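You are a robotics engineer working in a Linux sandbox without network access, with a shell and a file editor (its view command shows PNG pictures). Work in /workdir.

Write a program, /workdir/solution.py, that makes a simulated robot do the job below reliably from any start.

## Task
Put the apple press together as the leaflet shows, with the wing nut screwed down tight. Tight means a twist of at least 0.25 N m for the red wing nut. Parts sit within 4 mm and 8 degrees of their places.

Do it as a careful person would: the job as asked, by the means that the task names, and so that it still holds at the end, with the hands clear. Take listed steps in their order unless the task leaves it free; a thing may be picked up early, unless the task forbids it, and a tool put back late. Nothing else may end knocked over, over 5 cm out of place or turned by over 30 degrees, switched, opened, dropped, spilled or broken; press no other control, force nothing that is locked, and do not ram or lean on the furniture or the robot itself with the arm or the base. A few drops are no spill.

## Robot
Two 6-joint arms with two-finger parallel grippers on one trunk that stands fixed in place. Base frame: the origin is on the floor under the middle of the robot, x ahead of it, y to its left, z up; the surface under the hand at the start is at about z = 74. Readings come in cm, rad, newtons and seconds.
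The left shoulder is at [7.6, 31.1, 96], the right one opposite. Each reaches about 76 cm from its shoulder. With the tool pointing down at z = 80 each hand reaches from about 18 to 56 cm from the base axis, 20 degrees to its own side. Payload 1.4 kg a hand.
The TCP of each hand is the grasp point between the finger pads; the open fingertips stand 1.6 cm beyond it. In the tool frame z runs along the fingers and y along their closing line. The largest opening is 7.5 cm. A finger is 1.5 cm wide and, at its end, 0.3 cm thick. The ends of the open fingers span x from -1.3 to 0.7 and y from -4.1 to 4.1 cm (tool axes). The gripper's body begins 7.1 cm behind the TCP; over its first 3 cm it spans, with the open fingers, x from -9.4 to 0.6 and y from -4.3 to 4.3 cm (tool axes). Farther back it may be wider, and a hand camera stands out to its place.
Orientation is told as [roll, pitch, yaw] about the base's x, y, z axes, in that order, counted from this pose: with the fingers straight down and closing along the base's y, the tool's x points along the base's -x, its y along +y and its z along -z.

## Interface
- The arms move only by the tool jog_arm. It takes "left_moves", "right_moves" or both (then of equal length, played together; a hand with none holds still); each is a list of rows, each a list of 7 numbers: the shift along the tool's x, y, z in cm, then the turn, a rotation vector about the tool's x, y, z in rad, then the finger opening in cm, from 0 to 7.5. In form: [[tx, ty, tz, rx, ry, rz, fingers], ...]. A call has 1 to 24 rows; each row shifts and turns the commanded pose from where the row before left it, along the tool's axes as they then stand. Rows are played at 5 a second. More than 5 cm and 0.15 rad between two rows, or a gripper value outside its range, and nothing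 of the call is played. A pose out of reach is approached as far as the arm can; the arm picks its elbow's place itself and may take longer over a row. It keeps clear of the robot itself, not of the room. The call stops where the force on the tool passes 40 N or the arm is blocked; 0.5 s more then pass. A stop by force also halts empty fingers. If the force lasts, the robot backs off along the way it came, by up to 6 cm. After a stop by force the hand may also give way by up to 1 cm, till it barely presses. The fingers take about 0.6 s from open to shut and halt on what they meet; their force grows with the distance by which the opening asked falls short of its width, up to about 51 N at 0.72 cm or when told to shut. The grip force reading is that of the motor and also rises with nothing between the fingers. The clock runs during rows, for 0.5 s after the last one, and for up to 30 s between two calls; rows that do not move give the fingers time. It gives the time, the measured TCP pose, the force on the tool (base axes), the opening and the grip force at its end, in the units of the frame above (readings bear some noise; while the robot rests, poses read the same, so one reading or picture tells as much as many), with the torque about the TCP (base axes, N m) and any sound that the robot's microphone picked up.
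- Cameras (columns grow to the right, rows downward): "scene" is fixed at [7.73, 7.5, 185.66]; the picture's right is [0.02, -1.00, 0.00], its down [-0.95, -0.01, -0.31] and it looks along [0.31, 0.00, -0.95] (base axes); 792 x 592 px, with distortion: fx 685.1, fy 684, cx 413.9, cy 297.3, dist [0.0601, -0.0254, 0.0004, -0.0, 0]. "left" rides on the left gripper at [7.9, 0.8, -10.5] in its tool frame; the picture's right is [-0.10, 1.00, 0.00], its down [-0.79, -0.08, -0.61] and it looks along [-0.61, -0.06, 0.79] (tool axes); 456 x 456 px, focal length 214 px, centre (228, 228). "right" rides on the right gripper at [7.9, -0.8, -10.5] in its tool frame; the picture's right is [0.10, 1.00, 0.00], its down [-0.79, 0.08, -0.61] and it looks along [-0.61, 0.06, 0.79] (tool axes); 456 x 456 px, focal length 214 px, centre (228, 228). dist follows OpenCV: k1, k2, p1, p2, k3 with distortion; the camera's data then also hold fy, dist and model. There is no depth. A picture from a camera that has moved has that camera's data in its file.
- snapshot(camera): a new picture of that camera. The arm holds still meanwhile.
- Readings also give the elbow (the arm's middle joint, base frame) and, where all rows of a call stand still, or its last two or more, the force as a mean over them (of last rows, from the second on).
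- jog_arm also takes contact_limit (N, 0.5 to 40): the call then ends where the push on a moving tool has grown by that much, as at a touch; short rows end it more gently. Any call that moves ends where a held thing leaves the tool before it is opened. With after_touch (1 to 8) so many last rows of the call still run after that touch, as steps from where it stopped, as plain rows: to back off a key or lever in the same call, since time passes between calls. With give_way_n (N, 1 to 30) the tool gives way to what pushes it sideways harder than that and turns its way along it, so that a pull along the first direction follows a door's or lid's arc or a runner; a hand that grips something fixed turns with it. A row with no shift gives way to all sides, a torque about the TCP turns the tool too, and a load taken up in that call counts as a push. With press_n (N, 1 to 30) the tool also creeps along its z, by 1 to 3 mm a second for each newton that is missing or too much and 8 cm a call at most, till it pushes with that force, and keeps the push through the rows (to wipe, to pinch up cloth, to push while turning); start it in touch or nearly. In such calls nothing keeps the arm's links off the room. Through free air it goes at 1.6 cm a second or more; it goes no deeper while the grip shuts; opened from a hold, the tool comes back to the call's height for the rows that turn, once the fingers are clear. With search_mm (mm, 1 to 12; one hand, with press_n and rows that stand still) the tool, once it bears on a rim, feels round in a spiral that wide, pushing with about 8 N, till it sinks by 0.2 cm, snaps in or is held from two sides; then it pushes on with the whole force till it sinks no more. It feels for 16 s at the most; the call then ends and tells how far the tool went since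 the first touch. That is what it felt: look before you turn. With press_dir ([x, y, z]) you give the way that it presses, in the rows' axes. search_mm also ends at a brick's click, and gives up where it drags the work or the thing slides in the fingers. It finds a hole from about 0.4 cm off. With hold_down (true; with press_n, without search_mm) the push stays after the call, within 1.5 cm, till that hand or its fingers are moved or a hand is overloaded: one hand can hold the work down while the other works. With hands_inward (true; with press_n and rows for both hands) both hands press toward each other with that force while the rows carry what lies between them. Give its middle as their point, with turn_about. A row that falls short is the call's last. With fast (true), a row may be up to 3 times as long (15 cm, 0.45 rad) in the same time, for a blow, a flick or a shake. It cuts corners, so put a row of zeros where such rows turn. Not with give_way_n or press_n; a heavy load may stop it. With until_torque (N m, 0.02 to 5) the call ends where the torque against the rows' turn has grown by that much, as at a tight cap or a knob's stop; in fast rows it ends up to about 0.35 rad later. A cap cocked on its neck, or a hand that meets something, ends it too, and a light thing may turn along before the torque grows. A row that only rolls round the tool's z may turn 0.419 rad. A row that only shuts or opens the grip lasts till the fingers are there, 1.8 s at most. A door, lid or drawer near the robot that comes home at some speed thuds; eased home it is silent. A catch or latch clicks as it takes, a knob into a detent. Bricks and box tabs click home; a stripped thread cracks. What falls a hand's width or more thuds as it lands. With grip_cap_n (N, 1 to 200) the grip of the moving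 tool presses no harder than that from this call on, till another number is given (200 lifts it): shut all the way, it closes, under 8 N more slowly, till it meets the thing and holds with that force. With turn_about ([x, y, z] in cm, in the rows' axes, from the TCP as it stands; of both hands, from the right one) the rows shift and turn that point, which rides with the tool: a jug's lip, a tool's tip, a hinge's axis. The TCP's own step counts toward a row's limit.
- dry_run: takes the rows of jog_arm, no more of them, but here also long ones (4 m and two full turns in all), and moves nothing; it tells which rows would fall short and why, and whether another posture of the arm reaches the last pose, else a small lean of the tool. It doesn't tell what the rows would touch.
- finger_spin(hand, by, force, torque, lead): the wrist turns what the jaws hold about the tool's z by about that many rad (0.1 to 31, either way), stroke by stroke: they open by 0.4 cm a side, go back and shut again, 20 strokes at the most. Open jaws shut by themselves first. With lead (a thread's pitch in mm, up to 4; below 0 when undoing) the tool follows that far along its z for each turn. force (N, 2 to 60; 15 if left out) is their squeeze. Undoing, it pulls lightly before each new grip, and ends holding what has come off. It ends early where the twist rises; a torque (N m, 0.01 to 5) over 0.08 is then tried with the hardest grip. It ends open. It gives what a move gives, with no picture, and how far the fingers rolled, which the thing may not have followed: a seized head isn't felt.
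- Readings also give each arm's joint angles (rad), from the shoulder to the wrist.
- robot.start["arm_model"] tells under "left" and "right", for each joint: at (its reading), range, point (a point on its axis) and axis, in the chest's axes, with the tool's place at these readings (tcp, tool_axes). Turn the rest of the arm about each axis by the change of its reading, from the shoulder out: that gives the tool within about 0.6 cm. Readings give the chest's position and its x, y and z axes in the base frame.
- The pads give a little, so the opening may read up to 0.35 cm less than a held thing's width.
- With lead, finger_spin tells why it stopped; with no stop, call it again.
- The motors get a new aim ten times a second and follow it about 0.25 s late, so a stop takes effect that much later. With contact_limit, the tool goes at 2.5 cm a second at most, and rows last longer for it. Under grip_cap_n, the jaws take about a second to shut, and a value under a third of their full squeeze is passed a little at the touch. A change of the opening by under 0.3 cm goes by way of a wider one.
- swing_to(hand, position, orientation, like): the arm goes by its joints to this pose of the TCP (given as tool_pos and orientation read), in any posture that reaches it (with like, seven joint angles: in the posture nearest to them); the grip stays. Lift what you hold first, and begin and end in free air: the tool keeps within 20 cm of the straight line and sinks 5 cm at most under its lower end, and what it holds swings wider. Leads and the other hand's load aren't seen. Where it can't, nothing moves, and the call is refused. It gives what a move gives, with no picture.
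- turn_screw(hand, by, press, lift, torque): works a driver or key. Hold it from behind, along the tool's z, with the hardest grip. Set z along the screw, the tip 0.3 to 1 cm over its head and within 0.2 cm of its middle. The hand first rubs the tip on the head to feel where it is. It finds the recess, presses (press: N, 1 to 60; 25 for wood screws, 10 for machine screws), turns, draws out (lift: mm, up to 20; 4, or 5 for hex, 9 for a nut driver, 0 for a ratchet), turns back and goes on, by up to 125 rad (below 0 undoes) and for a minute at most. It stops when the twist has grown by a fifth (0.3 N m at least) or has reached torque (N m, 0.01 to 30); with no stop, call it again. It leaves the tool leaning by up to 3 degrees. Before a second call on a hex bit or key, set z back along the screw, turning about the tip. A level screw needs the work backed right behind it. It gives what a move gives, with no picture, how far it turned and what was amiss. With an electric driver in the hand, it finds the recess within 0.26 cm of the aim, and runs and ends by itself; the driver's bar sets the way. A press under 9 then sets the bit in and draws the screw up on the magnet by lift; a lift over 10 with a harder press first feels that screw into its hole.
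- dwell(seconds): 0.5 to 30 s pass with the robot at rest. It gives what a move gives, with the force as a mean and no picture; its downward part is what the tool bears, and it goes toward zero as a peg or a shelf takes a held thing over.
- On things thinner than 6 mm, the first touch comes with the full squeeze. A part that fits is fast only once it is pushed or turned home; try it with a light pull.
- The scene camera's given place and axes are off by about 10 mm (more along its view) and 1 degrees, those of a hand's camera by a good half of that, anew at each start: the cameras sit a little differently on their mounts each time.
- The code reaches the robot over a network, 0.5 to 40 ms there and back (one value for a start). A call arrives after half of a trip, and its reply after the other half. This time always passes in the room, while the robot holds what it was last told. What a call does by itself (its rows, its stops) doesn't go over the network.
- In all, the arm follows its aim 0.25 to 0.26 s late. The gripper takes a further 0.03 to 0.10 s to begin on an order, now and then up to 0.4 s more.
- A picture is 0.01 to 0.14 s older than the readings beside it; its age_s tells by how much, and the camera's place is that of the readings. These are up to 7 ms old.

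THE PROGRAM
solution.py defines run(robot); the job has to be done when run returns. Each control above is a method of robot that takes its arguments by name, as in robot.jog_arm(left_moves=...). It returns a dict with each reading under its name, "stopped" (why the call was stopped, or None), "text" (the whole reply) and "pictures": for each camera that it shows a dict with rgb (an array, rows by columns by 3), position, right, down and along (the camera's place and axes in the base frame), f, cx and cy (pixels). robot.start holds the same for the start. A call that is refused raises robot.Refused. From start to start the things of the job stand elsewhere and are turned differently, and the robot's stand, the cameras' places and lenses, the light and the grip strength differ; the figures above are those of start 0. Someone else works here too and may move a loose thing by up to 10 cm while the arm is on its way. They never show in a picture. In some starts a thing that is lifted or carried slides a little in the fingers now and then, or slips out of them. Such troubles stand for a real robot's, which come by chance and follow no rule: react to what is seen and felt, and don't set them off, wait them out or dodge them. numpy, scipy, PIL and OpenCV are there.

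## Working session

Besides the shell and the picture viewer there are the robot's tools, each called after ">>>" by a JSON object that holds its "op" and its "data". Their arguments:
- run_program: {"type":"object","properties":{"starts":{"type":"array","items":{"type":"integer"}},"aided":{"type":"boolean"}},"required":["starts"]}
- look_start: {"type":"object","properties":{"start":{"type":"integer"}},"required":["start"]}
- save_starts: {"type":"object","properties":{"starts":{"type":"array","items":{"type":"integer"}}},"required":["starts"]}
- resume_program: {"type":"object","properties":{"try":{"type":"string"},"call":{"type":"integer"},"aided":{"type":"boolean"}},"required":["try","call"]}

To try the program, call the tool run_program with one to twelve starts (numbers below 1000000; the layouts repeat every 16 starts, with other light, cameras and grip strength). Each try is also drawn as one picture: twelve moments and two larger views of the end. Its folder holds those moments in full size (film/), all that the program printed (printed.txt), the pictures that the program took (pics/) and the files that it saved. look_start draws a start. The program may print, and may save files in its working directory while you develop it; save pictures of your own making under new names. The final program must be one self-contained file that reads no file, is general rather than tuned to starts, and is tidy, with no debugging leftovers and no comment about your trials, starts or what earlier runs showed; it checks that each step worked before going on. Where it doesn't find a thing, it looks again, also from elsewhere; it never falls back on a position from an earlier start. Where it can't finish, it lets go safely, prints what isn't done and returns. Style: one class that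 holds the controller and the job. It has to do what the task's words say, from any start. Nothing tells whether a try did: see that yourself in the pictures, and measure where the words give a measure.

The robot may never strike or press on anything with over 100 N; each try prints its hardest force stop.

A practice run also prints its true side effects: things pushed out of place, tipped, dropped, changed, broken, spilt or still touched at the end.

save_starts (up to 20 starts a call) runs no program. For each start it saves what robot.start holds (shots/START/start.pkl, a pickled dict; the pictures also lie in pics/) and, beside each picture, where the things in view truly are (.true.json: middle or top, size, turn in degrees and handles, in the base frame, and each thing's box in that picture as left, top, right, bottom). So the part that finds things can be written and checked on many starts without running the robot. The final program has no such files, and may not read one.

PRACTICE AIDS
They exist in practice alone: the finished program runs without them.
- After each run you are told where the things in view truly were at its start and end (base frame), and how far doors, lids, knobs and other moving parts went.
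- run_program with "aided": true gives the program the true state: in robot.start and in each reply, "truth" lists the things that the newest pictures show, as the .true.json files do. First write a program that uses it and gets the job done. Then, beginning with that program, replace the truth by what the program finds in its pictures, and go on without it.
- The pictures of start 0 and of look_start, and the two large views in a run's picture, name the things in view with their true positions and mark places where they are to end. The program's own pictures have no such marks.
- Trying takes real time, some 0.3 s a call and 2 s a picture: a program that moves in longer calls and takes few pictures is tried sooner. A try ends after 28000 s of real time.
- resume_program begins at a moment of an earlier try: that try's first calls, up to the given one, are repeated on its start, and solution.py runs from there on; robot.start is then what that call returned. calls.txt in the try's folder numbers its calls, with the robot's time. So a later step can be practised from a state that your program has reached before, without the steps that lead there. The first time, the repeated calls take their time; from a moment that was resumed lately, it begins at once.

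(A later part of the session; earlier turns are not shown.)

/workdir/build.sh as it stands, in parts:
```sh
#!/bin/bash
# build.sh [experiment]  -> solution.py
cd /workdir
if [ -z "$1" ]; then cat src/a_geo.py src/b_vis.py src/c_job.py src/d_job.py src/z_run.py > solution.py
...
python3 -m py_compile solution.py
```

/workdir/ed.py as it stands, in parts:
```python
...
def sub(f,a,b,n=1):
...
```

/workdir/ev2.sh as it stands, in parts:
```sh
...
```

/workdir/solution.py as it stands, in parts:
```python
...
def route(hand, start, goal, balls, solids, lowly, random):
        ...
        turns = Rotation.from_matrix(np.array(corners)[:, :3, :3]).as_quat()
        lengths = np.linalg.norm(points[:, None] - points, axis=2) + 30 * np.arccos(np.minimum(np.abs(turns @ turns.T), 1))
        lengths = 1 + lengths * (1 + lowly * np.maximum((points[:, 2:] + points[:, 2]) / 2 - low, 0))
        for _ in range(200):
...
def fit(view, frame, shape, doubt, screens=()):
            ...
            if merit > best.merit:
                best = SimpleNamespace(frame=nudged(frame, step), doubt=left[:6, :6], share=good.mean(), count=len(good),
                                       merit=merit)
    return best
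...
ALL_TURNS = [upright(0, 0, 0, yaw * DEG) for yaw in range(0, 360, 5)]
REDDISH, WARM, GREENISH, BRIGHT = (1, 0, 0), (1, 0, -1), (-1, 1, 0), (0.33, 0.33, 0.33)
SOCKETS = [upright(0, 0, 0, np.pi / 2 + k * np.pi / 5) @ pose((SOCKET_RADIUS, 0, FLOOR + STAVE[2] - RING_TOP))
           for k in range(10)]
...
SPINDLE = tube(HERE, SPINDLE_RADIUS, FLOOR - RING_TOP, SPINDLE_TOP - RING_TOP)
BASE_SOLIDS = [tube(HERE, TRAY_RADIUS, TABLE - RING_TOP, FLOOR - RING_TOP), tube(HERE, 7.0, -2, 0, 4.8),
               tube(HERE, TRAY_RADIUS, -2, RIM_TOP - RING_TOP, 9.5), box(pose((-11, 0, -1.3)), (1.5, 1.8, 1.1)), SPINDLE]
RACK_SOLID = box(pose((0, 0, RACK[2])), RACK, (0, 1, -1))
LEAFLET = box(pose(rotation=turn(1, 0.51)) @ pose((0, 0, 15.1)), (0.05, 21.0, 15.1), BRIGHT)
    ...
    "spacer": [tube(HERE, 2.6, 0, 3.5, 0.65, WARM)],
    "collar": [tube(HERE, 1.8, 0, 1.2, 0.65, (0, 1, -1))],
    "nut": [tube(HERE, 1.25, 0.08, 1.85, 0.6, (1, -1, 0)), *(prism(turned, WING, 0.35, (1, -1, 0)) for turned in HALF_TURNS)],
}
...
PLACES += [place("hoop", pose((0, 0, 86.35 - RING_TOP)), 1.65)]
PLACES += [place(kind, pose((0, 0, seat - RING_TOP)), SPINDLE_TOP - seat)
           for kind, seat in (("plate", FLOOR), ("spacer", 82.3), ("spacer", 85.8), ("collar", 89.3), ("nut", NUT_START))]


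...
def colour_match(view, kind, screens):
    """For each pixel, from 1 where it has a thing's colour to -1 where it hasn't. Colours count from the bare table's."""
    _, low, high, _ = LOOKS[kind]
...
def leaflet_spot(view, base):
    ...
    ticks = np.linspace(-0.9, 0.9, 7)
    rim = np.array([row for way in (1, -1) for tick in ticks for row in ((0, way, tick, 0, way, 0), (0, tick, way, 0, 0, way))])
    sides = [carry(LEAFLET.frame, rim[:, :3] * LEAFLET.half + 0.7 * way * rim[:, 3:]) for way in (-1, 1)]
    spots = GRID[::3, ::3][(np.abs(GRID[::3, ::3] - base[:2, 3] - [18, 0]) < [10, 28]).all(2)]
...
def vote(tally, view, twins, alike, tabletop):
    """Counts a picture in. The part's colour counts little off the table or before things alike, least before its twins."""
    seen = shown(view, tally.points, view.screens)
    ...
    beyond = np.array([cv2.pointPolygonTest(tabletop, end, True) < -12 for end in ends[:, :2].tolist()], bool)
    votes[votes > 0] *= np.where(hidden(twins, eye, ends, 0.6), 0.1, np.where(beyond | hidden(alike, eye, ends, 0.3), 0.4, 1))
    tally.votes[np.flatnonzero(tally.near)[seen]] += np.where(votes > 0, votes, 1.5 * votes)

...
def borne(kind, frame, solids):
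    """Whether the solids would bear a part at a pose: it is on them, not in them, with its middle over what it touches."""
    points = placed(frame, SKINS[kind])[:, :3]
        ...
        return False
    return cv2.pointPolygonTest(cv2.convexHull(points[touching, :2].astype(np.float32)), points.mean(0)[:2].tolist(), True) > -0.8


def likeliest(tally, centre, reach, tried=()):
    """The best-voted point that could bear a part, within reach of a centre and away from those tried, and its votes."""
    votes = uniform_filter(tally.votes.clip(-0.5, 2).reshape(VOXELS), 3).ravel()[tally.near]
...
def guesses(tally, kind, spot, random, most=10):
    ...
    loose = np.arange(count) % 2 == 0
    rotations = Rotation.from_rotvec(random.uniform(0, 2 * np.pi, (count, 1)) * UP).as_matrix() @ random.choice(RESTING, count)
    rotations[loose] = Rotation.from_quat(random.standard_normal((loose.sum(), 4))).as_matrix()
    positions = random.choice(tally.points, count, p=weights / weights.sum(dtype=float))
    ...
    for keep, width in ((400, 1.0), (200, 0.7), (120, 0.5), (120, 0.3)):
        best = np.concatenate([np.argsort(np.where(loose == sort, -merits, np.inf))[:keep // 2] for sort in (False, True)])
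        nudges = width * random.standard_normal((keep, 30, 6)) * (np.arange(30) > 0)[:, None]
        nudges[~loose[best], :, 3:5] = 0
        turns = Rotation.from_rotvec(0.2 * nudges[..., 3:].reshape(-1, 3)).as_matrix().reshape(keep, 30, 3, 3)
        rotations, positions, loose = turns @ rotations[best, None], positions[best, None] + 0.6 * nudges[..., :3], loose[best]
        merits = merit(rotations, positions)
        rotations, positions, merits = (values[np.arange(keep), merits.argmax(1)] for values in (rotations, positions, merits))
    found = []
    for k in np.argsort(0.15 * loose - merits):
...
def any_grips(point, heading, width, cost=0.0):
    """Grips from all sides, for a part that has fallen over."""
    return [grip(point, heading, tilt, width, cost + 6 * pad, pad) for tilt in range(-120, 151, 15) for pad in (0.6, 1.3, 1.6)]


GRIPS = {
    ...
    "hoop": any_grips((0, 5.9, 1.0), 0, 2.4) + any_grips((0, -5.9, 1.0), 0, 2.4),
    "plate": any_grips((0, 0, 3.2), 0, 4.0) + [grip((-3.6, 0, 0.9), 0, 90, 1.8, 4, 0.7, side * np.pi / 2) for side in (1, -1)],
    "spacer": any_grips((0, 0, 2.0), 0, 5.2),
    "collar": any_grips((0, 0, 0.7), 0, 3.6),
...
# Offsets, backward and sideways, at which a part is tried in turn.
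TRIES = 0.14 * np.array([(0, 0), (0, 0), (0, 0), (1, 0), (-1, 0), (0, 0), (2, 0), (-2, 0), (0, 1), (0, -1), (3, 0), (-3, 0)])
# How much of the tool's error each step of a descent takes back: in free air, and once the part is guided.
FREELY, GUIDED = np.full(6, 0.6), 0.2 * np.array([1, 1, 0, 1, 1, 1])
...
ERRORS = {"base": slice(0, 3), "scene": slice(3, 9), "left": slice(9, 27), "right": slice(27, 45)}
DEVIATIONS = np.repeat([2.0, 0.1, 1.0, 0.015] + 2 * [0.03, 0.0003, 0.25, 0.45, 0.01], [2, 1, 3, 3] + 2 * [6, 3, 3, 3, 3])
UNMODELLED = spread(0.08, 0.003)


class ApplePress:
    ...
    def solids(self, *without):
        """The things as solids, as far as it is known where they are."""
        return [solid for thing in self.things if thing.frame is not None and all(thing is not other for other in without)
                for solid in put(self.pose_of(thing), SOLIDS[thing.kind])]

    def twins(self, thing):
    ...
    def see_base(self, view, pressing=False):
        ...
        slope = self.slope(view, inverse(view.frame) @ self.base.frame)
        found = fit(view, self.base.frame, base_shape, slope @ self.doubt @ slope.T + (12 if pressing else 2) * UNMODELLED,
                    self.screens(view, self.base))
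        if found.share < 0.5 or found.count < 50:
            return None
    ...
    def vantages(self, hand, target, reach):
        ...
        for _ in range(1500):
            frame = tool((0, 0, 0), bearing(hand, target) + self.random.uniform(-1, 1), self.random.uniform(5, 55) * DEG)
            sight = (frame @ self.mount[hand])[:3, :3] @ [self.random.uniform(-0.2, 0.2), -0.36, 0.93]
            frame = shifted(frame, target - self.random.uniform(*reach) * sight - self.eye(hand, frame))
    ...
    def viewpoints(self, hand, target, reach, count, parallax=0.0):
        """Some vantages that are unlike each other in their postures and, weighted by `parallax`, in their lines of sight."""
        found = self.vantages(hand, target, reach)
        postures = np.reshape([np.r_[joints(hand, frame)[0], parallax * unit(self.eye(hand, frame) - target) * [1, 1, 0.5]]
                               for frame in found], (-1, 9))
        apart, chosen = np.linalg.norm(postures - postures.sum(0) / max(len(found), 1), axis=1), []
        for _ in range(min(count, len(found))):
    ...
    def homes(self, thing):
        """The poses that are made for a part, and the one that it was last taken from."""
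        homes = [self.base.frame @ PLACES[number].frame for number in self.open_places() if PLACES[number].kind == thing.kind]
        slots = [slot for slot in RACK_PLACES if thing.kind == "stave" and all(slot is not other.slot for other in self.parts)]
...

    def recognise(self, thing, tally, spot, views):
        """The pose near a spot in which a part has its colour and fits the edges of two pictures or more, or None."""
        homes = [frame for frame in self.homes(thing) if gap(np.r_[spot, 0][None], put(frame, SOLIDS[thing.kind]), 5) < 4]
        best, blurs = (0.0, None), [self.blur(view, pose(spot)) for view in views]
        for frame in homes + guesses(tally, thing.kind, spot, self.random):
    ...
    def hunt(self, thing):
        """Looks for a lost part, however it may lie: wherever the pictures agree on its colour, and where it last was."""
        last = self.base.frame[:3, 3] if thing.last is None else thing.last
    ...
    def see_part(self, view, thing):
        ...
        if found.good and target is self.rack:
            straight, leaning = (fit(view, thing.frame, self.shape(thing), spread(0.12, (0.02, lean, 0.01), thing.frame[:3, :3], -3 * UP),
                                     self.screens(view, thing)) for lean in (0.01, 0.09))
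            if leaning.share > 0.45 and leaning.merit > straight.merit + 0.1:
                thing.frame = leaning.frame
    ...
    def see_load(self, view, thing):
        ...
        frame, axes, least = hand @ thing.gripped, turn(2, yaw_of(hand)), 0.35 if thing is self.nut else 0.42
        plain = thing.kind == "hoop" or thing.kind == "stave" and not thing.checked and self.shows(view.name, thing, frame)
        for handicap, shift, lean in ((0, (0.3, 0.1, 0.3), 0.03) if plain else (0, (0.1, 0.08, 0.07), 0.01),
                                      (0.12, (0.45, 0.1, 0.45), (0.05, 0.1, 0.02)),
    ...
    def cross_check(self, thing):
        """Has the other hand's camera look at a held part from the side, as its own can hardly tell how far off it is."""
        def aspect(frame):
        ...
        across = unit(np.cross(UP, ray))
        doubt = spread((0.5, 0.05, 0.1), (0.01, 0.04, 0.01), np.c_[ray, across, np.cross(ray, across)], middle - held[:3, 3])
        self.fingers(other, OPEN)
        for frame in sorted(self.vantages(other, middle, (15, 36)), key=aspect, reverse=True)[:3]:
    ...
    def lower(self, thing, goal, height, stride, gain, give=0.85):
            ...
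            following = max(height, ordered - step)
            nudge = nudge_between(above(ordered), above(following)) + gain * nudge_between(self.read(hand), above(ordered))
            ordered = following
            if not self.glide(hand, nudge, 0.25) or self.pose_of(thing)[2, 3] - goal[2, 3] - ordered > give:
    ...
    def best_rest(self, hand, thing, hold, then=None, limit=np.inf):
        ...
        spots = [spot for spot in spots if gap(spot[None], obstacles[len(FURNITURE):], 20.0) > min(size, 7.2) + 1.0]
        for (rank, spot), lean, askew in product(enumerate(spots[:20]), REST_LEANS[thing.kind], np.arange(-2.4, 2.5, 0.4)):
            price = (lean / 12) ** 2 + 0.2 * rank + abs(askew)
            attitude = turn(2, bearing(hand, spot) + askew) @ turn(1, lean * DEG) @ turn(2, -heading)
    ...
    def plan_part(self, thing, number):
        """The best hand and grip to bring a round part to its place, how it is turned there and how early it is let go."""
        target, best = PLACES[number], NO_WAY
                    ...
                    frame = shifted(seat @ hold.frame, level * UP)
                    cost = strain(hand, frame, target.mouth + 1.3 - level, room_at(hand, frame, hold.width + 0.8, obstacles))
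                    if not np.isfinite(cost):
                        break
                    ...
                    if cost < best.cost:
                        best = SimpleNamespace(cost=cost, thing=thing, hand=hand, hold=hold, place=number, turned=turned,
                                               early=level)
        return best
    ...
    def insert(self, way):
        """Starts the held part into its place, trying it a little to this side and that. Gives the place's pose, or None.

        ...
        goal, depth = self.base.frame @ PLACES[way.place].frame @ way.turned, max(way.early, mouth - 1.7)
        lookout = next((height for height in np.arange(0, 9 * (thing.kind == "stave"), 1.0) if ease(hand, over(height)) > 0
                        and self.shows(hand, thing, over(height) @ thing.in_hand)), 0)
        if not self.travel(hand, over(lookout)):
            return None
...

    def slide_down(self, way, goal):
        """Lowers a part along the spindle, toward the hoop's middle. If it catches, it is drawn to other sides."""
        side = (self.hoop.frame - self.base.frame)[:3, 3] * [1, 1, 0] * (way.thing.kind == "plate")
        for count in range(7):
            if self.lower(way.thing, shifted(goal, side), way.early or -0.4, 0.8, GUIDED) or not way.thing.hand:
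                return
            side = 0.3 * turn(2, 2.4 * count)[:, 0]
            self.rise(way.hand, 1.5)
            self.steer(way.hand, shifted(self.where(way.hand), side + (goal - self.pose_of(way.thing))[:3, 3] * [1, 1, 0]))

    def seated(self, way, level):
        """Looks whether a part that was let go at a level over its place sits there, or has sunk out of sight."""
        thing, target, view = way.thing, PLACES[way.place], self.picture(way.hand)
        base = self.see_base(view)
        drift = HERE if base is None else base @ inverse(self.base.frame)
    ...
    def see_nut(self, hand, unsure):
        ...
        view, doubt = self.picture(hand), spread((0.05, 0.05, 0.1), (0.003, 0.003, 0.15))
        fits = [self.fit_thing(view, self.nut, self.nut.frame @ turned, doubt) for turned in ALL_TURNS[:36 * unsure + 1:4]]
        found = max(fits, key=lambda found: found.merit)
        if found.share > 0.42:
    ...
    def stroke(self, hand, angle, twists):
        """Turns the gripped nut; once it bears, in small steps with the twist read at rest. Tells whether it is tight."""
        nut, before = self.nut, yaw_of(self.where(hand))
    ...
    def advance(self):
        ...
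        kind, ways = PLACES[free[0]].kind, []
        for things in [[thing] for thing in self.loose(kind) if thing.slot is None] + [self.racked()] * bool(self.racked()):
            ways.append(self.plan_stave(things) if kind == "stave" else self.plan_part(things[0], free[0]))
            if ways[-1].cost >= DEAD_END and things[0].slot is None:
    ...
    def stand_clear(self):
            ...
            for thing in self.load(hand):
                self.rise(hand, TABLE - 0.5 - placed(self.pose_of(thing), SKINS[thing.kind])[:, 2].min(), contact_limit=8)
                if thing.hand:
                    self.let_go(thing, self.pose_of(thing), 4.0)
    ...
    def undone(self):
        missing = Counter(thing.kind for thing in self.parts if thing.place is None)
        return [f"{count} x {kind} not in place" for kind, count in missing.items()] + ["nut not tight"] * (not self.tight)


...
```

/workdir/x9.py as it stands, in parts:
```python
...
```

```bash
cd /workdir && cat > e.py <<'EOF'
from ed import *
sub(A,'''        lengths = np.linalg.norm(points[:, None] - points, axis=2) + 30 * np.arccos(np.minimum(np.abs(turns @ turns.T), 1))
''','''        angles = 2 * np.arccos(np.minimum(np.abs(turns @ turns.T), 1))
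        lengths = np.linalg.norm(points[:, None] - points, axis=2) + 15 * angles
''')
sub(B,'''doubt=left[:6, :6], share=good.mean(), count=len(good),
                                       merit=merit)''','''doubt=left[:6, :6], share=good.mean(),
                                       count=len(good), merit=merit)''')
sub(B,'''BASE_SOLIDS = [tube(HERE, TRAY_RADIUS, TABLE - RING_TOP, FLOOR - RING_TOP), tube(HERE, 7.0, -2, 0, 4.8),
               tube(HERE, TRAY_RADIUS, -2, RIM_TOP - RING_TOP, 9.5), box(pose((-11, 0, -1.3)), (1.5, 1.8, 1.1)), SPINDLE]
''','''SPOUT = box(pose((-11, 0, -1.3)), (1.5, 1.8, 1.1))
BASE_SOLIDS = [tube(HERE, TRAY_RADIUS, TABLE - RING_TOP, FLOOR - RING_TOP), tube(HERE, 7.0, -2, 0, 4.8),
               tube(HERE, TRAY_RADIUS, -2, RIM_TOP - RING_TOP, 9.5), SPOUT, SPINDLE]
''')
sub(B,'''REDDISH, WARM, GREENISH, BRIGHT = (1, 0, 0), (1, 0, -1), (-1, 1, 0), (0.33, 0.33, 0.33)
''','''RED, REDDISH, WARM, YELLOWISH = (1, -1, 0), (1, 0, 0), (1, 0, -1), (0, 1, -1)
GREENISH, BRIGHT = (-1, 1, 0), (0.33, 0.33, 0.33)
''')
sub(B,'RACK, (0, 1, -1))','RACK, YELLOWISH)')
sub(B,'0.65, (0, 1, -1))]','0.65, YELLOWISH)]')
sub(B,'0.6, (1, -1, 0)), *(prism(turned, WING, 0.35, (1, -1, 0)) for','0.6, RED), *(prism(turned, WING, 0.35, RED) for')
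sub(B,'''PLACES += [place(kind, pose((0, 0, seat - RING_TOP)), SPINDLE_TOP - seat)
           for kind, seat in (("plate", FLOOR), ("spacer", 82.3), ("spacer", 85.8), ("collar", 89.3), ("nut", NUT_START))]
''','''STACK = [("plate", FLOOR), ("spacer", 82.3), ("spacer", 85.8), ("collar", 89.3), ("nut", NUT_START)]
PLACES += [place(kind, pose((0, 0, seat - RING_TOP)), SPINDLE_TOP - seat) for kind, seat in STACK]
''')
sub(B,'''"""For each pixel, from 1 where it has a thing's colour to -1 where it hasn't. Colours count from the bare table's."""''',
 '''"""For each pixel, from 1 where it has a thing's colour to -1 where it hasn't, counted from the table's colour."""''')
sub(B,'''    rim = np.array([row for way in (1, -1) for tick in ticks for row in ((0, way, tick, 0, way, 0), (0, tick, way, 0, 0, way))])
''','''    rim = np.array([row for way, tick in product((1, -1), ticks)
                    for row in ((0, way, tick, 0, way, 0), (0, tick, way, 0, 0, way))])
''')
sub(B,'''"""Counts a picture in. The part's colour counts little off the table or before things alike, least before its twins."""''',
 '''"""Counts a picture in. The part's colour counts less off the table or on things alike, and least on its twins."""''')
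sub(B,'''    votes[votes > 0] *= np.where(hidden(twins, eye, ends, 0.6), 0.1, np.where(beyond | hidden(alike, eye, ends, 0.3), 0.4, 1))
''','''    votes[votes > 0] *= np.select([hidden(twins, eye, ends, 0.6), beyond | hidden(alike, eye, ends, 0.3)], [0.1, 0.4], 1)
'''.replace('[hidden(twins, eye, ends, 0.6), beyond | hidden(alike, eye, ends, 0.3)]','doubtful').replace('    votes[','    doubtful = [hidden(twins, eye, ends, 0.6), beyond | hidden(alike, eye, ends, 0.3)]\n    votes[',1))
sub(B,'''"""Whether the solids would bear a part at a pose: it is on them, not in them, with its middle over what it touches."""''',
 '''"""Whether a part at a pose lies on the solids and not in them, with its middle over what it touches."""''')
sub(B,'''    return cv2.pointPolygonTest(cv2.convexHull(points[touching, :2].astype(np.float32)), points.mean(0)[:2].tolist(), True) > -0.8
''','''    footing = cv2.convexHull(points[touching, :2].astype(np.float32))
    return cv2.pointPolygonTest(footing, points.mean(0)[:2].tolist(), True) > -0.8
''')
sub(B,'''"""The best-voted point that could bear a part, within reach of a centre and away from those tried, and its votes."""''',
 '''"""The best-voted point that could bear a part, near a centre and away from those tried, and its votes."""''')
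sub(B,'''    rotations = Rotation.from_rotvec(random.uniform(0, 2 * np.pi, (count, 1)) * UP).as_matrix() @ random.choice(RESTING, count)
''','''    yaws = Rotation.from_rotvec(random.uniform(0, 2 * np.pi, (count, 1)) * UP).as_matrix()
    rotations = yaws @ random.choice(RESTING, count)
''')
sub(B,'''        best = np.concatenate([np.argsort(np.where(loose == sort, -merits, np.inf))[:keep // 2] for sort in (False, True)])
        nudges = width * random.standard_normal((keep, 30, 6)) * (np.arange(30) > 0)[:, None]
        nudges[~loose[best], :, 3:5] = 0
''','''        best = np.ravel([np.argsort(np.where(sort, -merits, np.inf))[:keep // 2] for sort in (~loose, loose)])
        rotations, positions, loose = rotations[best], positions[best], loose[best]
        nudges = width * random.standard_normal((keep, 30, 6)) * (np.arange(30) > 0)[:, None]
        nudges[~loose, :, 3:5] = 0
''')
sub(B,'''        rotations, positions, loose = turns @ rotations[best, None], positions[best, None] + 0.6 * nudges[..., :3], loose[best]
        merits = merit(rotations, positions)
        rotations, positions, merits = (values[np.arange(keep), merits.argmax(1)] for values in (rotations, positions, merits))
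''','''        rotations, positions = turns @ rotations[:, None], positions[:, None] + 0.6 * nudges[..., :3]
        merits = merit(rotations, positions)
        pick = np.arange(keep), merits.argmax(1)
        rotations, positions, merits = rotations[pick], positions[pick], merits[pick]
''')
sub(C,'''    return [grip(point, heading, tilt, width, cost + 6 * pad, pad) for tilt in range(-120, 151, 15) for pad in (0.6, 1.3, 1.6)]
''','''    return [grip(point, heading, tilt, width, cost + 6 * pad, pad)
            for tilt in range(-120, 151, 15) for pad in (0.6, 1.3, 1.6)]
''')
sub(C,'''any_grips((0, 0, 3.2), 0, 4.0) + [grip(''','''any_grips((0, 0, 3.2), 0, 4.0)
             + [grip(''')
sub(C,'''(0, 0), (2, 0), (-2, 0), (0, 1), (0, -1), (3, 0), (-3, 0)])''','''(0, 0),
                         (2, 0), (-2, 0), (0, 1), (0, -1), (3, 0), (-3, 0)])''')
sub(C,'''DEVIATIONS = np.repeat([2.0, 0.1, 1.0, 0.015] + 2 * [0.03, 0.0003, 0.25, 0.45, 0.01], [2, 1, 3, 3] + 2 * [6, 3, 3, 3, 3])
''','''DEVIATIONS = np.repeat([2.0, 0.1, 1.0, 0.015] + 2 * [0.03, 0.0003, 0.25, 0.45, 0.01],
                       [2, 1, 3, 3] + 2 * [6, 3, 3, 3, 3])
''')
sub(C,'''        return [solid for thing in self.things if thing.frame is not None and all(thing is not other for other in without)
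                for solid in put(self.pose_of(thing), SOLIDS[thing.kind])]
''','''        wanted = [thing for thing in self.things if all(thing is not other for other in without)]
        return [solid for thing in wanted if thing.frame is not None
                for solid in put(self.pose_of(thing), SOLIDS[thing.kind])]
''')
sub(C,'''        found = fit(view, self.base.frame, base_shape, slope @ self.doubt @ slope.T + (12 if pressing else 2) * UNMODELLED,
                    self.screens(view, self.base))
''','''        doubt = slope @ self.doubt @ slope.T + (12 if pressing else 2) * UNMODELLED
        found = fit(view, self.base.frame, base_shape, doubt, self.screens(view, self.base))
''')
sub(C,'''            frame = tool((0, 0, 0), bearing(hand, target) + self.random.uniform(-1, 1), self.random.uniform(5, 55) * DEG)
''','''            heading, tilt = bearing(hand, target) + self.random.uniform(-1, 1), self.random.uniform(5, 55) * DEG
            frame = tool((0, 0, 0), heading, tilt)
''')
sub(C,'''"""Some vantages that are unlike each other in their postures and, weighted by `parallax`, in their lines of sight."""''',
 '''"""Some vantages that differ in their postures and, weighted by `parallax`, in their lines of sight."""''')
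sub(C,'''        postures = np.reshape([np.r_[joints(hand, frame)[0], parallax * unit(self.eye(hand, frame) - target) * [1, 1, 0.5]]
                               for frame in found], (-1, 9))
''','''        sights = [parallax * unit(self.eye(hand, frame) - target) * [1, 1, 0.5] for frame in found]
        postures = np.reshape([np.r_[joints(hand, frame)[0], sight] for frame, sight in zip(found, sights)], (-1, 9))
''')
swap(C,'        homes = [self.base.frame @ PLACES[number].frame','    def recognise(','''        places = [PLACES[number] for number in self.open_places()]
        homes = [self.base.frame @ target.frame for target in places if target.kind == thing.kind]
        if thing.kind == "stave":
            homes += [self.rack.frame @ slot for slot in RACK_PLACES
                      if all(slot is not other.slot for other in self.parts)]
        return homes + [thing.taken] * (thing.taken is not None)

''')
sub(C,'''        homes = [frame for frame in self.homes(thing) if gap(np.r_[spot, 0][None], put(frame, SOLIDS[thing.kind]), 5) < 4]
''','''        ball = np.r_[spot, 0][None]
        homes = [frame for frame in self.homes(thing) if gap(ball, put(frame, SOLIDS[thing.kind]), 5) < 4]
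''')
sub(C,'''"""Looks for a lost part, however it may lie: wherever the pictures agree on its colour, and where it last was."""''',
 '''"""Looks for a lost part, however it may lie, wherever the pictures agree on its colour."""''')
sub(D,'''            straight, leaning = (fit(view, thing.frame, self.shape(thing), spread(0.12, (0.02, lean, 0.01), thing.frame[:3, :3], -3 * UP),
                                     self.screens(view, thing)) for lean in (0.01, 0.09))
''','''            doubts = [spread(0.12, (0.02, lean, 0.01), thing.frame[:3, :3], -3 * UP) for lean in (0.01, 0.09)]
            straight, leaning = (fit(view, thing.frame, self.shape(thing), doubt, self.screens(view, thing))
                                 for doubt in doubts)
''')
sub(D,'''        plain = thing.kind == "hoop" or thing.kind == "stave" and not thing.checked and self.shows(view.name, thing, frame)
''','''        plain = thing is self.hoop or (thing.kind == "stave" and not thing.checked
                                       and self.shows(view.name, thing, frame))
''')
sub(D,'''"""Has the other hand's camera look at a held part from the side, as its own can hardly tell how far off it is."""''',
 '''"""Has the other hand look at a held part from the side, as one camera can hardly tell how far off it is."""''')
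sub(D,'''        doubt = spread((0.5, 0.05, 0.1), (0.01, 0.04, 0.01), np.c_[ray, across, np.cross(ray, across)], middle - held[:3, 3])
''','''        axes = np.c_[ray, across, np.cross(ray, across)]
        doubt = spread((0.5, 0.05, 0.1), (0.01, 0.04, 0.01), axes, middle - held[:3, 3])
''')
sub(D,'''            nudge = nudge_between(above(ordered), above(following)) + gain * nudge_between(self.read(hand), above(ordered))
''','''            due = above(ordered)
            nudge = nudge_between(due, above(following)) + gain * nudge_between(self.read(hand), due)
''')
sub(D,'''        for (rank, spot), lean, askew in product(enumerate(spots[:20]), REST_LEANS[thing.kind], np.arange(-2.4, 2.5, 0.4)):
''','''        headings = np.arange(-2.4, 2.5, 0.4)
        for (rank, spot), lean, askew in product(enumerate(spots[:20]), REST_LEANS[thing.kind], headings):
''')
sub(D,'''"""The best hand and grip to bring a round part to its place, how it is turned there and how early it is let go."""''',
 '''"""The best hand and grip for a round part, how it is turned in its place and how early it is let go."""''')
sub(D,'''                    cost = strain(hand, frame, target.mouth + 1.3 - level, room_at(hand, frame, hold.width + 0.8, obstacles))
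''','''                    room = room_at(hand, frame, hold.width + 0.8, obstacles)
                    cost = strain(hand, frame, target.mouth + 1.3 - level, room)
''')
sub(D,'''hold=hold, place=number, turned=turned,
                                               early=level)''','''hold=hold, place=number,
                                               turned=turned, early=level)''')
sub(D,'''"""Starts the held part into its place, trying it a little to this side and that. Gives the place's pose, or None.''',
 '''"""Starts the held part into its place, trying a little to this side and that. Gives the place's pose, or None.''')
sub(D,'''        lookout = next((height for height in np.arange(0, 9 * (thing.kind == "stave"), 1.0) if ease(hand, over(height)) > 0
                        and self.shows(hand, thing, over(height) @ thing.in_hand)), 0)
''','''        lookout = next((height for height in range(9 if thing.kind == "stave" else 0) if ease(hand, over(height)) > 0
                        and self.shows(hand, thing, over(height) @ thing.in_hand)), 0)
''')
swap(D,'    def slide_down(','    def seated(','''    def slide_down(self, way, goal):
        """Lowers a part along the spindle, toward the hoop's middle. If it catches, it is drawn to other sides."""
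        hand, thing = way.hand, way.thing
        side = (self.hoop.frame - self.base.frame)[:3, 3] * [1, 1, 0] * (thing.kind == "plate")
        for count in range(7):
            if self.lower(thing, shifted(goal, side), way.early or -0.4, 0.8, GUIDED):
                return
            self.rise(hand, 1.5)
            if not thing.hand:
                return
            side = 0.3 * turn(2, 2.4 * count)[:, 0]
            self.steer(hand, shifted(self.where(hand), side + (goal - self.pose_of(thing))[:3, 3] * [1, 1, 0]))

''')
sub(D,'''        fits = [self.fit_thing(view, self.nut, self.nut.frame @ turned, doubt) for turned in ALL_TURNS[:36 * unsure + 1:4]]
''','''        turns = ALL_TURNS[:36:4] if unsure else [HERE]
        fits = [self.fit_thing(view, self.nut, self.nut.frame @ turned, doubt) for turned in turns]
''')
sub(D,'''"""Turns the gripped nut; once it bears, in small steps with the twist read at rest. Tells whether it is tight."""''',
 '''"""Turns the held nut, in small steps once it bears, reading the twist at rest. Tells whether it is tight."""''')
sub(D,'''        for things in [[thing] for thing in self.loose(kind) if thing.slot is None] + [self.racked()] * bool(self.racked()):
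''','''        singles = [[thing] for thing in self.loose(kind) if thing.slot is None]
        for things in singles + ([self.racked()] if self.racked() else []):
''')
sub(D,'''                self.rise(hand, TABLE - 0.5 - placed(self.pose_of(thing), SKINS[thing.kind])[:, 2].min(), contact_limit=8)
''','''                bottom = placed(self.pose_of(thing), SKINS[thing.kind])[:, 2].min()
                self.rise(hand, TABLE - 0.5 - bottom, contact_limit=8)
''')
sub(D,'''        return [f"{count} x {kind} not in place" for kind, count in missing.items()] + ["nut not tight"] * (not self.tight)
''','''        left = [f"{count} x {kind} not in place" for kind, count in missing.items()]
        return left if self.tight else left + ["nut not tight"]
''')
EOF
python3 e.py; ./build.sh; awk 'length>120{print FILENAME":"FNR":"$0}' src/*.py; wc solution.py; RUN='031*' python3 t28.py 64/150 67/542 76/365 | cut -c1-130; python3 t10.py 2 | cut -c1-250
```

```text
  1954  12637 102015 solution.py
64/150 stave T[ 30.2 -17.7  74.6] t90 | d 4 (0.87) d 1 (0.78) | err 1.0 lean 90 10s
67/542 hoop T[60.4 31.5 74.9] t0 | d 6 (1.00) d 6 (0.97) | err 0.4 lean 180 17s
76/365 stave T[32.8 13.1 77.4] t90 | d 4 (0.96) d 2 (0.80) | none(1.99) | err 0.8 lean 90 13s
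2 7rT50:20 3c/5s plan6s|6rT30:21 4c/4s|5rT35:20 |4lT45:20 |8lT60:19 |9lT45:16 |0lT40:15 |1rT45:13 |2rT55:10 4c/3s|3lT40:6 2cFBLIND,3c/4s|hoo l40:4 e0.2 |pla r30:3 e5.7 |spa r30:1 e2.7 |spa r30:0 |col r30:4 e0.6 |nut r40:4  | strokes right 40 70
```

```bash
cd /workdir && rm -rf src_v7 && cp -r src src_v7 && ./build.sh x9.py
```

```text
(no output)
```

>>> {"op": "run_program", "data": {"starts": [83,85,86,89,91,92], "aided": true}}

```text
start 83: the program ran to its end; ended at 1289 s after 751 calls; force stops 0; side effects: none; picture: runs/033_start83/film.png
truly, at the start (base frame, cm): beech stave middle [38.4, 32.6, 80.0], turned -84.0 degrees; beech stave middle [38.8, 28.4, 80.0], turned -84.0 degrees; beech stave middle [39.3, 24.3, 80.0], turned -84.0 degrees; beech stave middle [39.7, 20.1, 80.0], turned -84.0 degrees; beech stave middle [40.2, 15.9, 80.0], turned -84.0 degrees; beech stave middle [32.4, 32.0, 80.0], turned -84.0 degrees; beech stave middle [32.9, 27.8, 80.0], turned -84.0 degrees; beech stave middle [33.3, 23.6, 80.0], turned -84.0 degrees; beech stave middle [33.7, 19.5, 80.0], turned -84.0 degrees; beech stave middle [34.2, 15.3, 80.0], turned -84.0 degrees; steel hoop middle [52.8, 29.5, 74.9], turned -100.0 degrees; round pressing plate middle [48.3, -35.9, 76.1], turned 1.0 degrees; spacer block middle [31.9, -23.0, 75.7], turned -172.0 degrees; spacer block middle [29.9, -9.6, 75.7], turned 87.0 degrees; brass thrust collar middle [36.3, -30.0, 74.6], turned 179.0 degrees; red wing nut middle [53.9, -19.1, 75.5], turned 112.0 degrees
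truly, at the end (base frame, cm): beech stave middle [55.0, -1.8, 83.0], turned -162.0 degrees; beech stave middle [49.5, -9.3, 83.0], turned -91.0 degrees; beech stave middle [44.0, -1.8, 83.0], turned 162.0 degrees; beech stave middle [49.5, 2.3, 83.0], turned -90.0 degrees; beech stave middle [52.9, -8.2, 83.0], turned -55.0 degrees; beech stave middle [46.1, -8.2, 83.0], turned -124.0 degrees; beech stave middle [44.0, -5.3, 83.0], turned -163.0 degrees; beech stave middle [52.9, 1.1, 83.0], turned -126.0 degrees; beech stave middle [46.1, 1.1, 83.0], turned -54.0 degrees; beech stave middle [55.1, -5.3, 83.0], turned -18.0 degrees; steel hoop middle [49.6, -3.4, 87.3], turned -89.0 degrees; round pressing plate middle [49.6, -3.5, 80.1], turned 11.0 degrees; spacer block middle [49.5, -3.5, 84.0], turned -171.0 degrees; spacer block middle [49.6, -3.5, 87.5], turned 92.0 degrees; brass thrust collar middle [49.5, -3.4, 89.9], turned 179.0 degrees; red wing nut middle [49.5, -3.5, 92.0], turned 32.0 degrees

start 85: the program ran to its end; ended at 1249 s after 735 calls; force stops 0; side effects: none; picture: runs/033_start85/film.png
truly, at the start (base frame, cm): beech stave middle [41.7, 32.3, 80.0], turned -76.0 degrees; beech stave middle [42.7, 28.2, 80.0], turned -76.0 degrees; beech stave middle [43.7, 24.1, 80.0], turned -76.0 degrees; beech stave middle [44.7, 20.1, 80.0], turned -76.0 degrees; beech stave middle [45.7, 16.0, 80.0], turned -76.0 degrees; beech stave middle [35.9, 30.9, 80.0], turned -76.0 degrees; beech stave middle [36.9, 26.8, 80.0], turned -76.0 degrees; beech stave middle [37.9, 22.7, 80.0], turned -76.0 degrees; beech stave middle [38.9, 18.6, 80.0], turned -76.0 degrees; beech stave middle [39.9, 14.5, 80.0], turned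 -76.0 degrees; steel hoop middle [64.2, 29.8, 74.9], turned -163.0 degrees; round pressing plate middle [37.7, -21.4, 76.1], turned -93.0 degrees; spacer block middle [44.0, -30.6, 75.7], turned -93.0 degrees; spacer block middle [46.6, -39.9, 75.7], turned 6.0 degrees; brass thrust collar middle [60.9, -17.7, 74.6], turned -23.0 degrees; red wing nut middle [58.8, -25.1, 75.5], turned 15.0 degrees
truly, at the end (base frame, cm): beech stave middle [57.8, 1.2, 83.0], turned -126.0 degrees; beech stave middle [54.5, 2.2, 83.0], turned -90.0 degrees; beech stave middle [49.0, -1.7, 83.0], turned -20.0 degrees; beech stave middle [51.1, 1.2, 83.0], turned -54.0 degrees; beech stave middle [51.0, -8.2, 83.0], turned -125.0 degrees; beech stave middle [60.0, -1.8, 83.0], turned -162.0 degrees; beech stave middle [49.0, -5.3, 83.0], turned -162.0 degrees; beech stave middle [57.9, -8.1, 83.0], turned -54.0 degrees; beech stave middle [60.0, -5.3, 83.0], turned -17.0 degrees; steel hoop middle [54.4, -3.5, 87.3], turned -169.0 degrees; round pressing plate middle [54.5, -3.4, 80.1], turned -93.0 degrees; spacer block middle [54.5, -3.5, 84.0], turned -91.0 degrees; spacer block middle [54.4, -3.5, 87.5], turned 18.0 degrees; brass thrust collar middle [54.4, -3.6, 89.9], turned 0.0 degrees; red wing nut middle [54.5, -3.5, 92.0], turned -17.0 degrees; stave stand middle [40.8, 23.5, 75.4], turned -76.0 degrees

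start 86: the program ran to its end; ended at 2093 s after 1352 calls; force stops 0; side effects: none; picture: runs/033_start86/film.png
truly, at the start (base frame, cm): beech stave middle [45.3, 43.9, 80.0], turned -100.0 degrees; beech stave middle [44.5, 39.7, 80.0], turned -100.0 degrees; beech stave middle [43.8, 35.6, 80.0], turned -100.0 degrees; beech stave middle [43.0, 31.5, 80.0], turned -100.0 degrees; beech stave middle [42.3, 27.3, 80.0], turned -100.0 degrees; beech stave middle [39.4, 45.0, 80.0], turned -100.0 degrees; beech stave middle [38.6, 40.8, 80.0], turned -100.0 degrees; beech stave middle [37.9, 36.7, 80.0], turned -100.0 degrees; beech stave middle [37.1, 32.6, 80.0], turned -100.0 degrees; beech stave middle [36.4, 28.4, 80.0], turned -100.0 degrees; steel hoop middle [64.4, 42.3, 74.9], turned -170.0 degrees; round pressing plate middle [48.5, -20.8, 76.1], turned 167.0 degrees; spacer block middle [39.5, -5.3, 75.7], turned 95.0 degrees; spacer block middle [65.6, -20.7, 75.7], turned -16.0 degrees; brass thrust collar middle [68.6, 19.3, 74.6], turned -94.0 degrees; red wing nut middle [56.2, -5.8, 75.5], turned -13.0 degrees
truly, at the end (base frame, cm): beech stave middle [57.9, 6.9, 83.0], turned -54.0 degrees; beech stave middle [51.1, 6.8, 83.0], turned -126.0 degrees; beech stave middle [49.0, 9.7, 83.0], turned -162.0 degrees; beech stave middle [54.6, 17.2, 83.0], turned -90.0 degrees; beech stave middle [49.0, 13.3, 83.0], turned 162.0 degrees; beech stave middle [60.0, 9.6, 83.0], turned 162.0 degrees; beech stave middle [54.6, 5.6, 83.0], turned -90.0 degrees; beech stave middle [60.1, 13.2, 83.0], turned -163.0 degrees; beech stave middle [57.9, 16.1, 83.0], turned -126.0 degrees; beech stave middle [51.2, 16.2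, 83.0], turned -54.0 degrees; steel hoop middle [54.6, 11.4, 87.3], turned -168.0 degrees; round pressing plate middle [54.6, 11.6, 80.1], turned 177.0 degrees; spacer block middle [54.6, 11.5, 84.0], turned 94.0 degrees; spacer block middle [54.6, 11.6, 87.5], turned 18.0 degrees; brass thrust collar middle [54.4, 11.6, 89.9], turned -96.0 degrees; red wing nut middle [54.5, 11.5, 92.0], turned -45.0 degrees

start 89: the program ran to its end; ended at 1212 s after 707 calls; force stops 0; side effects: none; picture: runs/033_start89/film.png
truly, at the start (base frame, cm): beech stave middle [37.5, 33.3, 80.0], turned -87.0 degrees; beech stave middle [37.8, 29.1, 80.0], turned -87.0 degrees; beech stave middle [38.0, 24.9, 80.0], turned -87.0 degrees; beech stave middle [38.3, 20.7, 80.0], turned -87.0 degrees; beech stave middle [38.6, 16.5, 80.0], turned -87.0 degrees; beech stave middle [31.6, 32.9, 80.0], turned -87.0 degrees; beech stave middle [31.8, 28.7, 80.0], turned -87.0 degrees; beech stave middle [32.1, 24.5, 80.0], turned -87.0 degrees; beech stave middle [32.3, 20.4, 80.0], turned -87.0 degrees; beech stave middle [32.6, 16.2, 80.0], turned -87.0 degrees; steel hoop middle [52.7, 31.8, 74.9], turned -178.0 degrees; round pressing plate middle [36.8, -17.5, 76.1], turned -169.0 degrees; spacer block middle [31.7, -4.4, 75.7], turned -75.0 degrees; spacer block middle [56.2, -22.1, 75.7], turned -91.0 degrees; brass thrust collar middle [46.2, -32.4, 74.6], turned -171.0 degrees; red wing nut middle [48.2, -19.6, 75.5], turned -167.0 degrees
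truly, at the end (base frame, cm): beech stave middle [49.5, -4.3, 83.0], turned -91.0 degrees; beech stave middle [46.1, -3.2, 83.0], turned -128.0 degrees; beech stave middle [55.0, 3.2, 83.0], turned -161.0 degrees; beech stave middle [49.5, 7.3, 83.0], turned -90.0 degrees; beech stave middle [55.0, -0.3, 83.0], turned -19.0 degrees; beech stave middle [44.0, -0.3, 83.0], turned -162.0 degrees; beech stave middle [44.0, 3.2, 83.0], turned 162.0 degrees; beech stave middle [52.9, 6.1, 83.0], turned -126.0 degrees; beech stave middle [46.1, 6.1, 83.0], turned -54.0 degrees; beech stave middle [52.9, -3.1, 83.0], turned -54.0 degrees; steel hoop middle [49.5, 1.4, 87.3], turned -157.0 degrees; round pressing plate middle [49.6, 1.5, 80.1], turned -169.0 degrees; spacer block middle [49.6, 1.5, 84.0], turned -69.0 degrees; spacer block middle [49.5, 1.4, 87.5], turned -94.0 degrees; brass thrust collar middle [49.5, 1.4, 89.9], turned -151.0 degrees; red wing nut middle [49.5, 1.5, 92.0], turned 169.0 degrees

start 91: the program ran to its end; ended at 1205 s after 688 calls; force stops 0; side effects: none; picture: runs/033_start91/film.png
truly, at the start (base frame, cm): beech stave middle [42.2, 46.3, 80.0], turned -78.0 degrees; beech stave middle [43.1, 42.2, 80.0], turned -78.0 degrees; beech stave middle [43.9, 38.1, 80.0], turned -78.0 degrees; beech stave middle [44.8, 34.0, 80.0], turned -78.0 degrees; beech stave middle [45.7, 29.9, 80.0], turned -78.0 degrees; beech stave middle [36.3, 45.1, 80.0], turned -78.0 degrees; beech stave middle [37.2, 41.0, 80.0], turned -78.0 degrees; beech stave middle [38.1, 36.9, 80.0], turned -78.0 degrees; beech stave middle [38.9, 32.8, 80.0], turned -78.0 degrees; beech stave middle [39.8, 28.7, 80.0], turned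 -78.0 degrees; steel hoop middle [59.1, 39.1, 74.9], turned -177.0 degrees; round pressing plate middle [43.9, -7.9, 76.1], turned -21.0 degrees; spacer block middle [46.3, -26.2, 75.7], turned 162.0 degrees; spacer block middle [44.6, -18.4, 75.7], turned 8.0 degrees; brass thrust collar middle [56.1, -9.7, 74.6], turned -176.0 degrees; red wing nut middle [52.8, -26.8, 75.5], turned 82.0 degrees
truly, at the end (base frame, cm): beech stave middle [60.0, 9.6, 83.0], turned 162.0 degrees; beech stave middle [57.9, 16.2, 83.0], turned -127.0 degrees; beech stave middle [57.9, 6.9, 83.0], turned -54.0 degrees; beech stave middle [54.5, 5.7, 83.0], turned -89.0 degrees; beech stave middle [49.0, 9.7, 83.0], turned -161.0 degrees; beech stave middle [60.0, 13.2, 83.0], turned -161.0 degrees; beech stave middle [54.6, 17.3, 83.0], turned -90.0 degrees; beech stave middle [51.2, 16.2, 83.0], turned -54.0 degrees; beech stave middle [51.2, 6.8, 83.0], turned -125.0 degrees; beech stave middle [49.0, 13.3, 83.0], turned 162.0 degrees; steel hoop middle [54.6, 11.6, 87.3], turned -174.0 degrees; round pressing plate middle [54.5, 11.6, 80.1], turned -21.0 degrees; spacer block middle [54.6, 11.6, 87.5], turned -174.0 degrees; spacer block middle [54.6, 11.6, 84.0], turned 6.0 degrees; brass thrust collar middle [54.6, 11.6, 89.9], turned -168.0 degrees; red wing nut middle [54.5, 11.5, 92.0], turned 20.0 degrees

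start 92: the program ran to its end; ended at 473 s after 152 calls; force stops 0; side effects: none; picture: runs/033_start92/film.png
truly, at the start (base frame, cm): beech stave middle [31.5, 30.9, 80.0], turned -90.0 degrees; beech stave middle [31.5, 26.7, 80.0], turned -90.0 degrees; beech stave middle [31.6, 22.5, 80.0], turned -90.0 degrees; beech stave middle [31.6, 18.3, 80.0], turned -90.0 degrees; beech stave middle [31.6, 14.1, 80.0], turned -90.0 degrees; beech stave middle [25.5, 30.8, 80.0], turned -90.0 degrees; beech stave middle [25.5, 26.6, 80.0], turned -90.0 degrees; beech stave middle [25.6, 22.4, 80.0], turned -90.0 degrees; beech stave middle [25.6, 18.2, 80.0], turned -90.0 degrees; beech stave middle [25.6, 14.0, 80.0], turned -90.0 degrees; steel hoop middle [48.7, 24.2, 74.9], turned 77.0 degrees; round pressing plate middle [33.9, -24.7, 76.1], turned -18.0 degrees; spacer block middle [39.2, -43.7, 75.7], turned 71.0 degrees; spacer block middle [47.5, -24.7, 75.7], turned -136.0 degrees; brass thrust collar middle [24.3, -24.6, 74.6], turned 58.0 degrees; red wing nut middle [58.9, 3.9, 75.5], turned 126.0 degrees
truly, at the end (base frame, cm): beech stave middle [31.5, 30.9, 80.0], turned -90.0 degrees; beech stave middle [31.5, 26.7, 80.0], turned -90.0 degrees; beech stave middle [31.6, 22.5, 80.0], turned -90.0 degrees; beech stave middle [31.6, 18.3, 80.0], turned -90.0 degrees; beech stave middle [31.6, 14.1, 80.0], turned -90.0 degrees; beech stave middle [25.5, 30.8, 80.0], turned -90.0 degrees; beech stave middle [25.5, 26.6, 80.0], turned -90.0 degrees; beech stave middle [25.6, 22.4, 80.0], turned -90.0 degrees; beech stave middle [25.6, 18.2, 80.0], turned -90.0 degrees; beech stave middle [25.6, 14.0, 80.0], turned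 -90.0 degrees; steel hoop middle [48.7, 24.2, 74.9], turned 77.0 degrees; round pressing plate middle [33.9, -24.7, 76.1], turned -18.0 degrees; spacer block middle [39.2, -43.7, 75.7], turned 71.0 degrees; spacer block middle [47.5, -24.7, 75.7], turned -136.0 degrees; brass thrust collar middle [24.3, -24.6, 74.6], turned 58.0 degrees; red wing nut middle [58.9, 3.9, 75.5], turned 126.0 degrees
FAILED a collar is nowhere to be seen
```

```bash
cd /workdir; W=260 ./ev2.sh 033_start | head -40; grep -n "collar" runs/033_start92/dbg.txt | cut -c1-150 | head
```

```text
== 033_start83
122 stave l w1.2 t45 p5: x x cross@162 True [ 6.3 -0.1 -1. -0.2 -1.7 -0. ] in
568 nut r w2.5 t25 p15: cross@585 True [ 1.5 2.8 -1.5 0.7 -0.4 0. ] thread@603 True in [739 stopped in row 14 (right hand): the torque grew by the amount asked; the c] DONE real 1852 s sim 1282 s
== 033_start85
527 nut r w2.5 t35 p15: cross@547 True [ 2.3 0.4 -1.7 0.6 -1.1 -0.1] thread@566 True in shut3.3 shut3.31 [715 stopped in row 6 (right hand): the torque grew by the amount asked; the co] [727 stopped in row 2 (right hand): the torque grew by the amount asked; t
== 033_start86
38 stave l w2.8 t35 p7: x x cross@77 True [ 0.9 0.4 -0.2 -0.1 -0.2 0.2] x in
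167 stave l w1.2 t30 p4: x x cross@205 True [ 0. 0.6 1.5 -0.3 -0.2 0.4] x x x cross@248 True [ 0.7 -0.8 2.2 0.2 0.3 0.4] x x x cross@291 True [ 0.6 -0.6 1.2 0.2 0.2 0.3] x x x cross@334 True [-0.1 -0.2 1.3 0.1 0.2 0.6] x NOT-IN setdown@346 True
361 stave l w1.2 t25 p4: x x cross@398 True [-0.7 0.4 1.3 -0.2 -0.3 0. ] x x x cross@440 True [-0.5 0.4 -0.1 -0.1 -0.1 0.2] x x x cross@479 True [ 0.9 -0.9 1.4 -0.2 -0.2 0. ] x x x cross@521 True [ 0.8 -0.4 1.4 0.3 0.4 0.5] x NOT-IN setdown@533 True
546 stave l w1.2 t35 p4: NOPICK HUNT stave@549 id [40. 18. 75.] found@565 [37.4 13. 74.6] lean 90 [([37.0, 13.2, 74.6], -109.0, 90)]
565 stave l w2.8 t60 pmove: setdown@576 True
590 stave l w1.2 t20 p4: x x cross@631 True [-1.6 1.2 2.2 -0.7 -0.9 0. ] x x x cross@670 True [ 1.6 -1.3 -2. 0. 0.1 -0. ] x x x cross@709 True [ 0.8 -0.6 -1.1 -0.2 -0.3 0.1] x x x cross@748 True [-0.3 -0.1 -0.1 -0. 0.1 0.2] x NOT-IN setdown@759 True
1166 nut l w2.5 t40 p15: cross@1182 True [ 0. -0.1 0. 0. 0.1 0. ] thread@1199 True in [1338 stopped in row 21 (left hand): the torque grew by the amount asked; the co] DONE real 3170 s sim 2086 s
== 033_start89
505 nut r w2.5 t30 p15: cross@521 True [ 1.9 1.8 -0.7 0.9 -0.8 -0. ] thread@539 True in [675 stopped in row 23 (right hand): the torque grew by the amount asked; the c] [699 stopped in row 2 (right hand): the torque grew by the amount asked; the co] DONE real 
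== 033_start91
510 nut r w2.5 t50 p15: cross@528 True [-0.5 -1.7 0.2 -1.3 0.6 -0.1] thread@545 True in [678 stopped in row 7 (left hand): the torque grew by the amount asked; the com] DONE real 1764 s sim 1197 s
== 033_start92
 HUNT collar@93 FAILED a collar is nowhere to be seen real 551 s sim 465 s
23:   fit 5 scene fit_thing:collar share 0.37/53 [-3.24 -3.32 -0.37 -0.29 -0.03  0.5 ] sd [1.9 3.4 2.1 0.3 0.3 5.7]
24:   fit 5 scene fit_thing:collar share 0.34/48 [-1.46 -0.03 -0.05 -0.04 -0.01  0.39] sd [1.9 3.3 2.  0.3 0.3 5.7]
25:   fit 5 scene fit_thing:collar share 0.40/63 [1.04 4.03 0.38 0.29 0.   0.26] sd [2.2 3.6 2.  0.3 0.3 5.7]
41:   fit 13 right fit_thing:collar share 0.37/21 [-0.05 -0.26 -0.05 -0.09  0.    0.02] sd [0.7 4.5 2.8 0.5 0.6 5.8]
85:   fit 44 scene fit_thing:collar share 0.32/47 [-0.75  0.26 -0.01 -0.01 -0.01  0.15] sd [1.7 2.9 1.6 0.3 0.3 5.7]
86:   fit 44 scene fit_thing:collar share 0.32/45 [-0.98 -0.21 -0.06 -0.04 -0.02  0.15] sd [1.7 2.9 1.6 0.3 0.3 5.7]
87:   fit 44 scene fit_thing:collar share 0.16/15 [ 0.14 -0.08 -0.    0.    0.   -0.03] sd [2.4 5.  1.6 0.3 0.3 5.7]
94:   fit 45 scene fit_thing:collar share 0.32/47 [-0.68  0.12 -0.02 -0.01 -0.01  0.12] sd [1.6 2.6 1.4 0.3 0.3 5.7]
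106:   fit 53 right fit_thing:collar share 0.39/38 [-0.04 -0.38 -0.02 -0.01  0.   -0.02] sd [0.3 2.1 1.2 0.3 0.3 5.7]
117:   fit 69 right fit_thing:collar share 0.43/22 [ 0.16 -0.38 -0.02 -0.   -0.01 -0.04] sd [0.5 2.9 1.1 0.3 0.3 5.7]
```

```bash
cd /workdir && ls runs/033_start92/raw | tr '\n' ' ' | cut -c1-1200; python3 - <<'EOF'
import cv2,glob,numpy as np
f=sorted(glob.glob('runs/033_start92/raw/*scene*'));g=sorted(glob.glob('runs/031_start76/raw/*scene*'))
cv2.imwrite('v/a.jpg',np.hstack([cv2.imread(x)[130:592,150:792] for x in (f[1],g[1])]))
EOF
```

```text
005_scene.png 008_left.png 013_right.png 015_right.png 017_right.png 020_right.png 022_right.png 024_right.png 026_right.png 030_left.png 032_left.png 035_left.png 037_left.png 039_left.png 041_left.png 044_scene.png 045_scene.png 048_left.png 053_right.png 056_right.png 061_left.png 064_left.png 069_right.png 073_left.png 078_right.png 081_right.png 086_left.png 089_left.png 093_right.png 095_scene.png 098_right.png 103_left.png 106_left.png 111_right.png 114_right.png 119_left.png 122_left.png 127_right.png 131_left.png 136_right.png 139_right.png 144_left.png 147_left.png 151_right.png 
```

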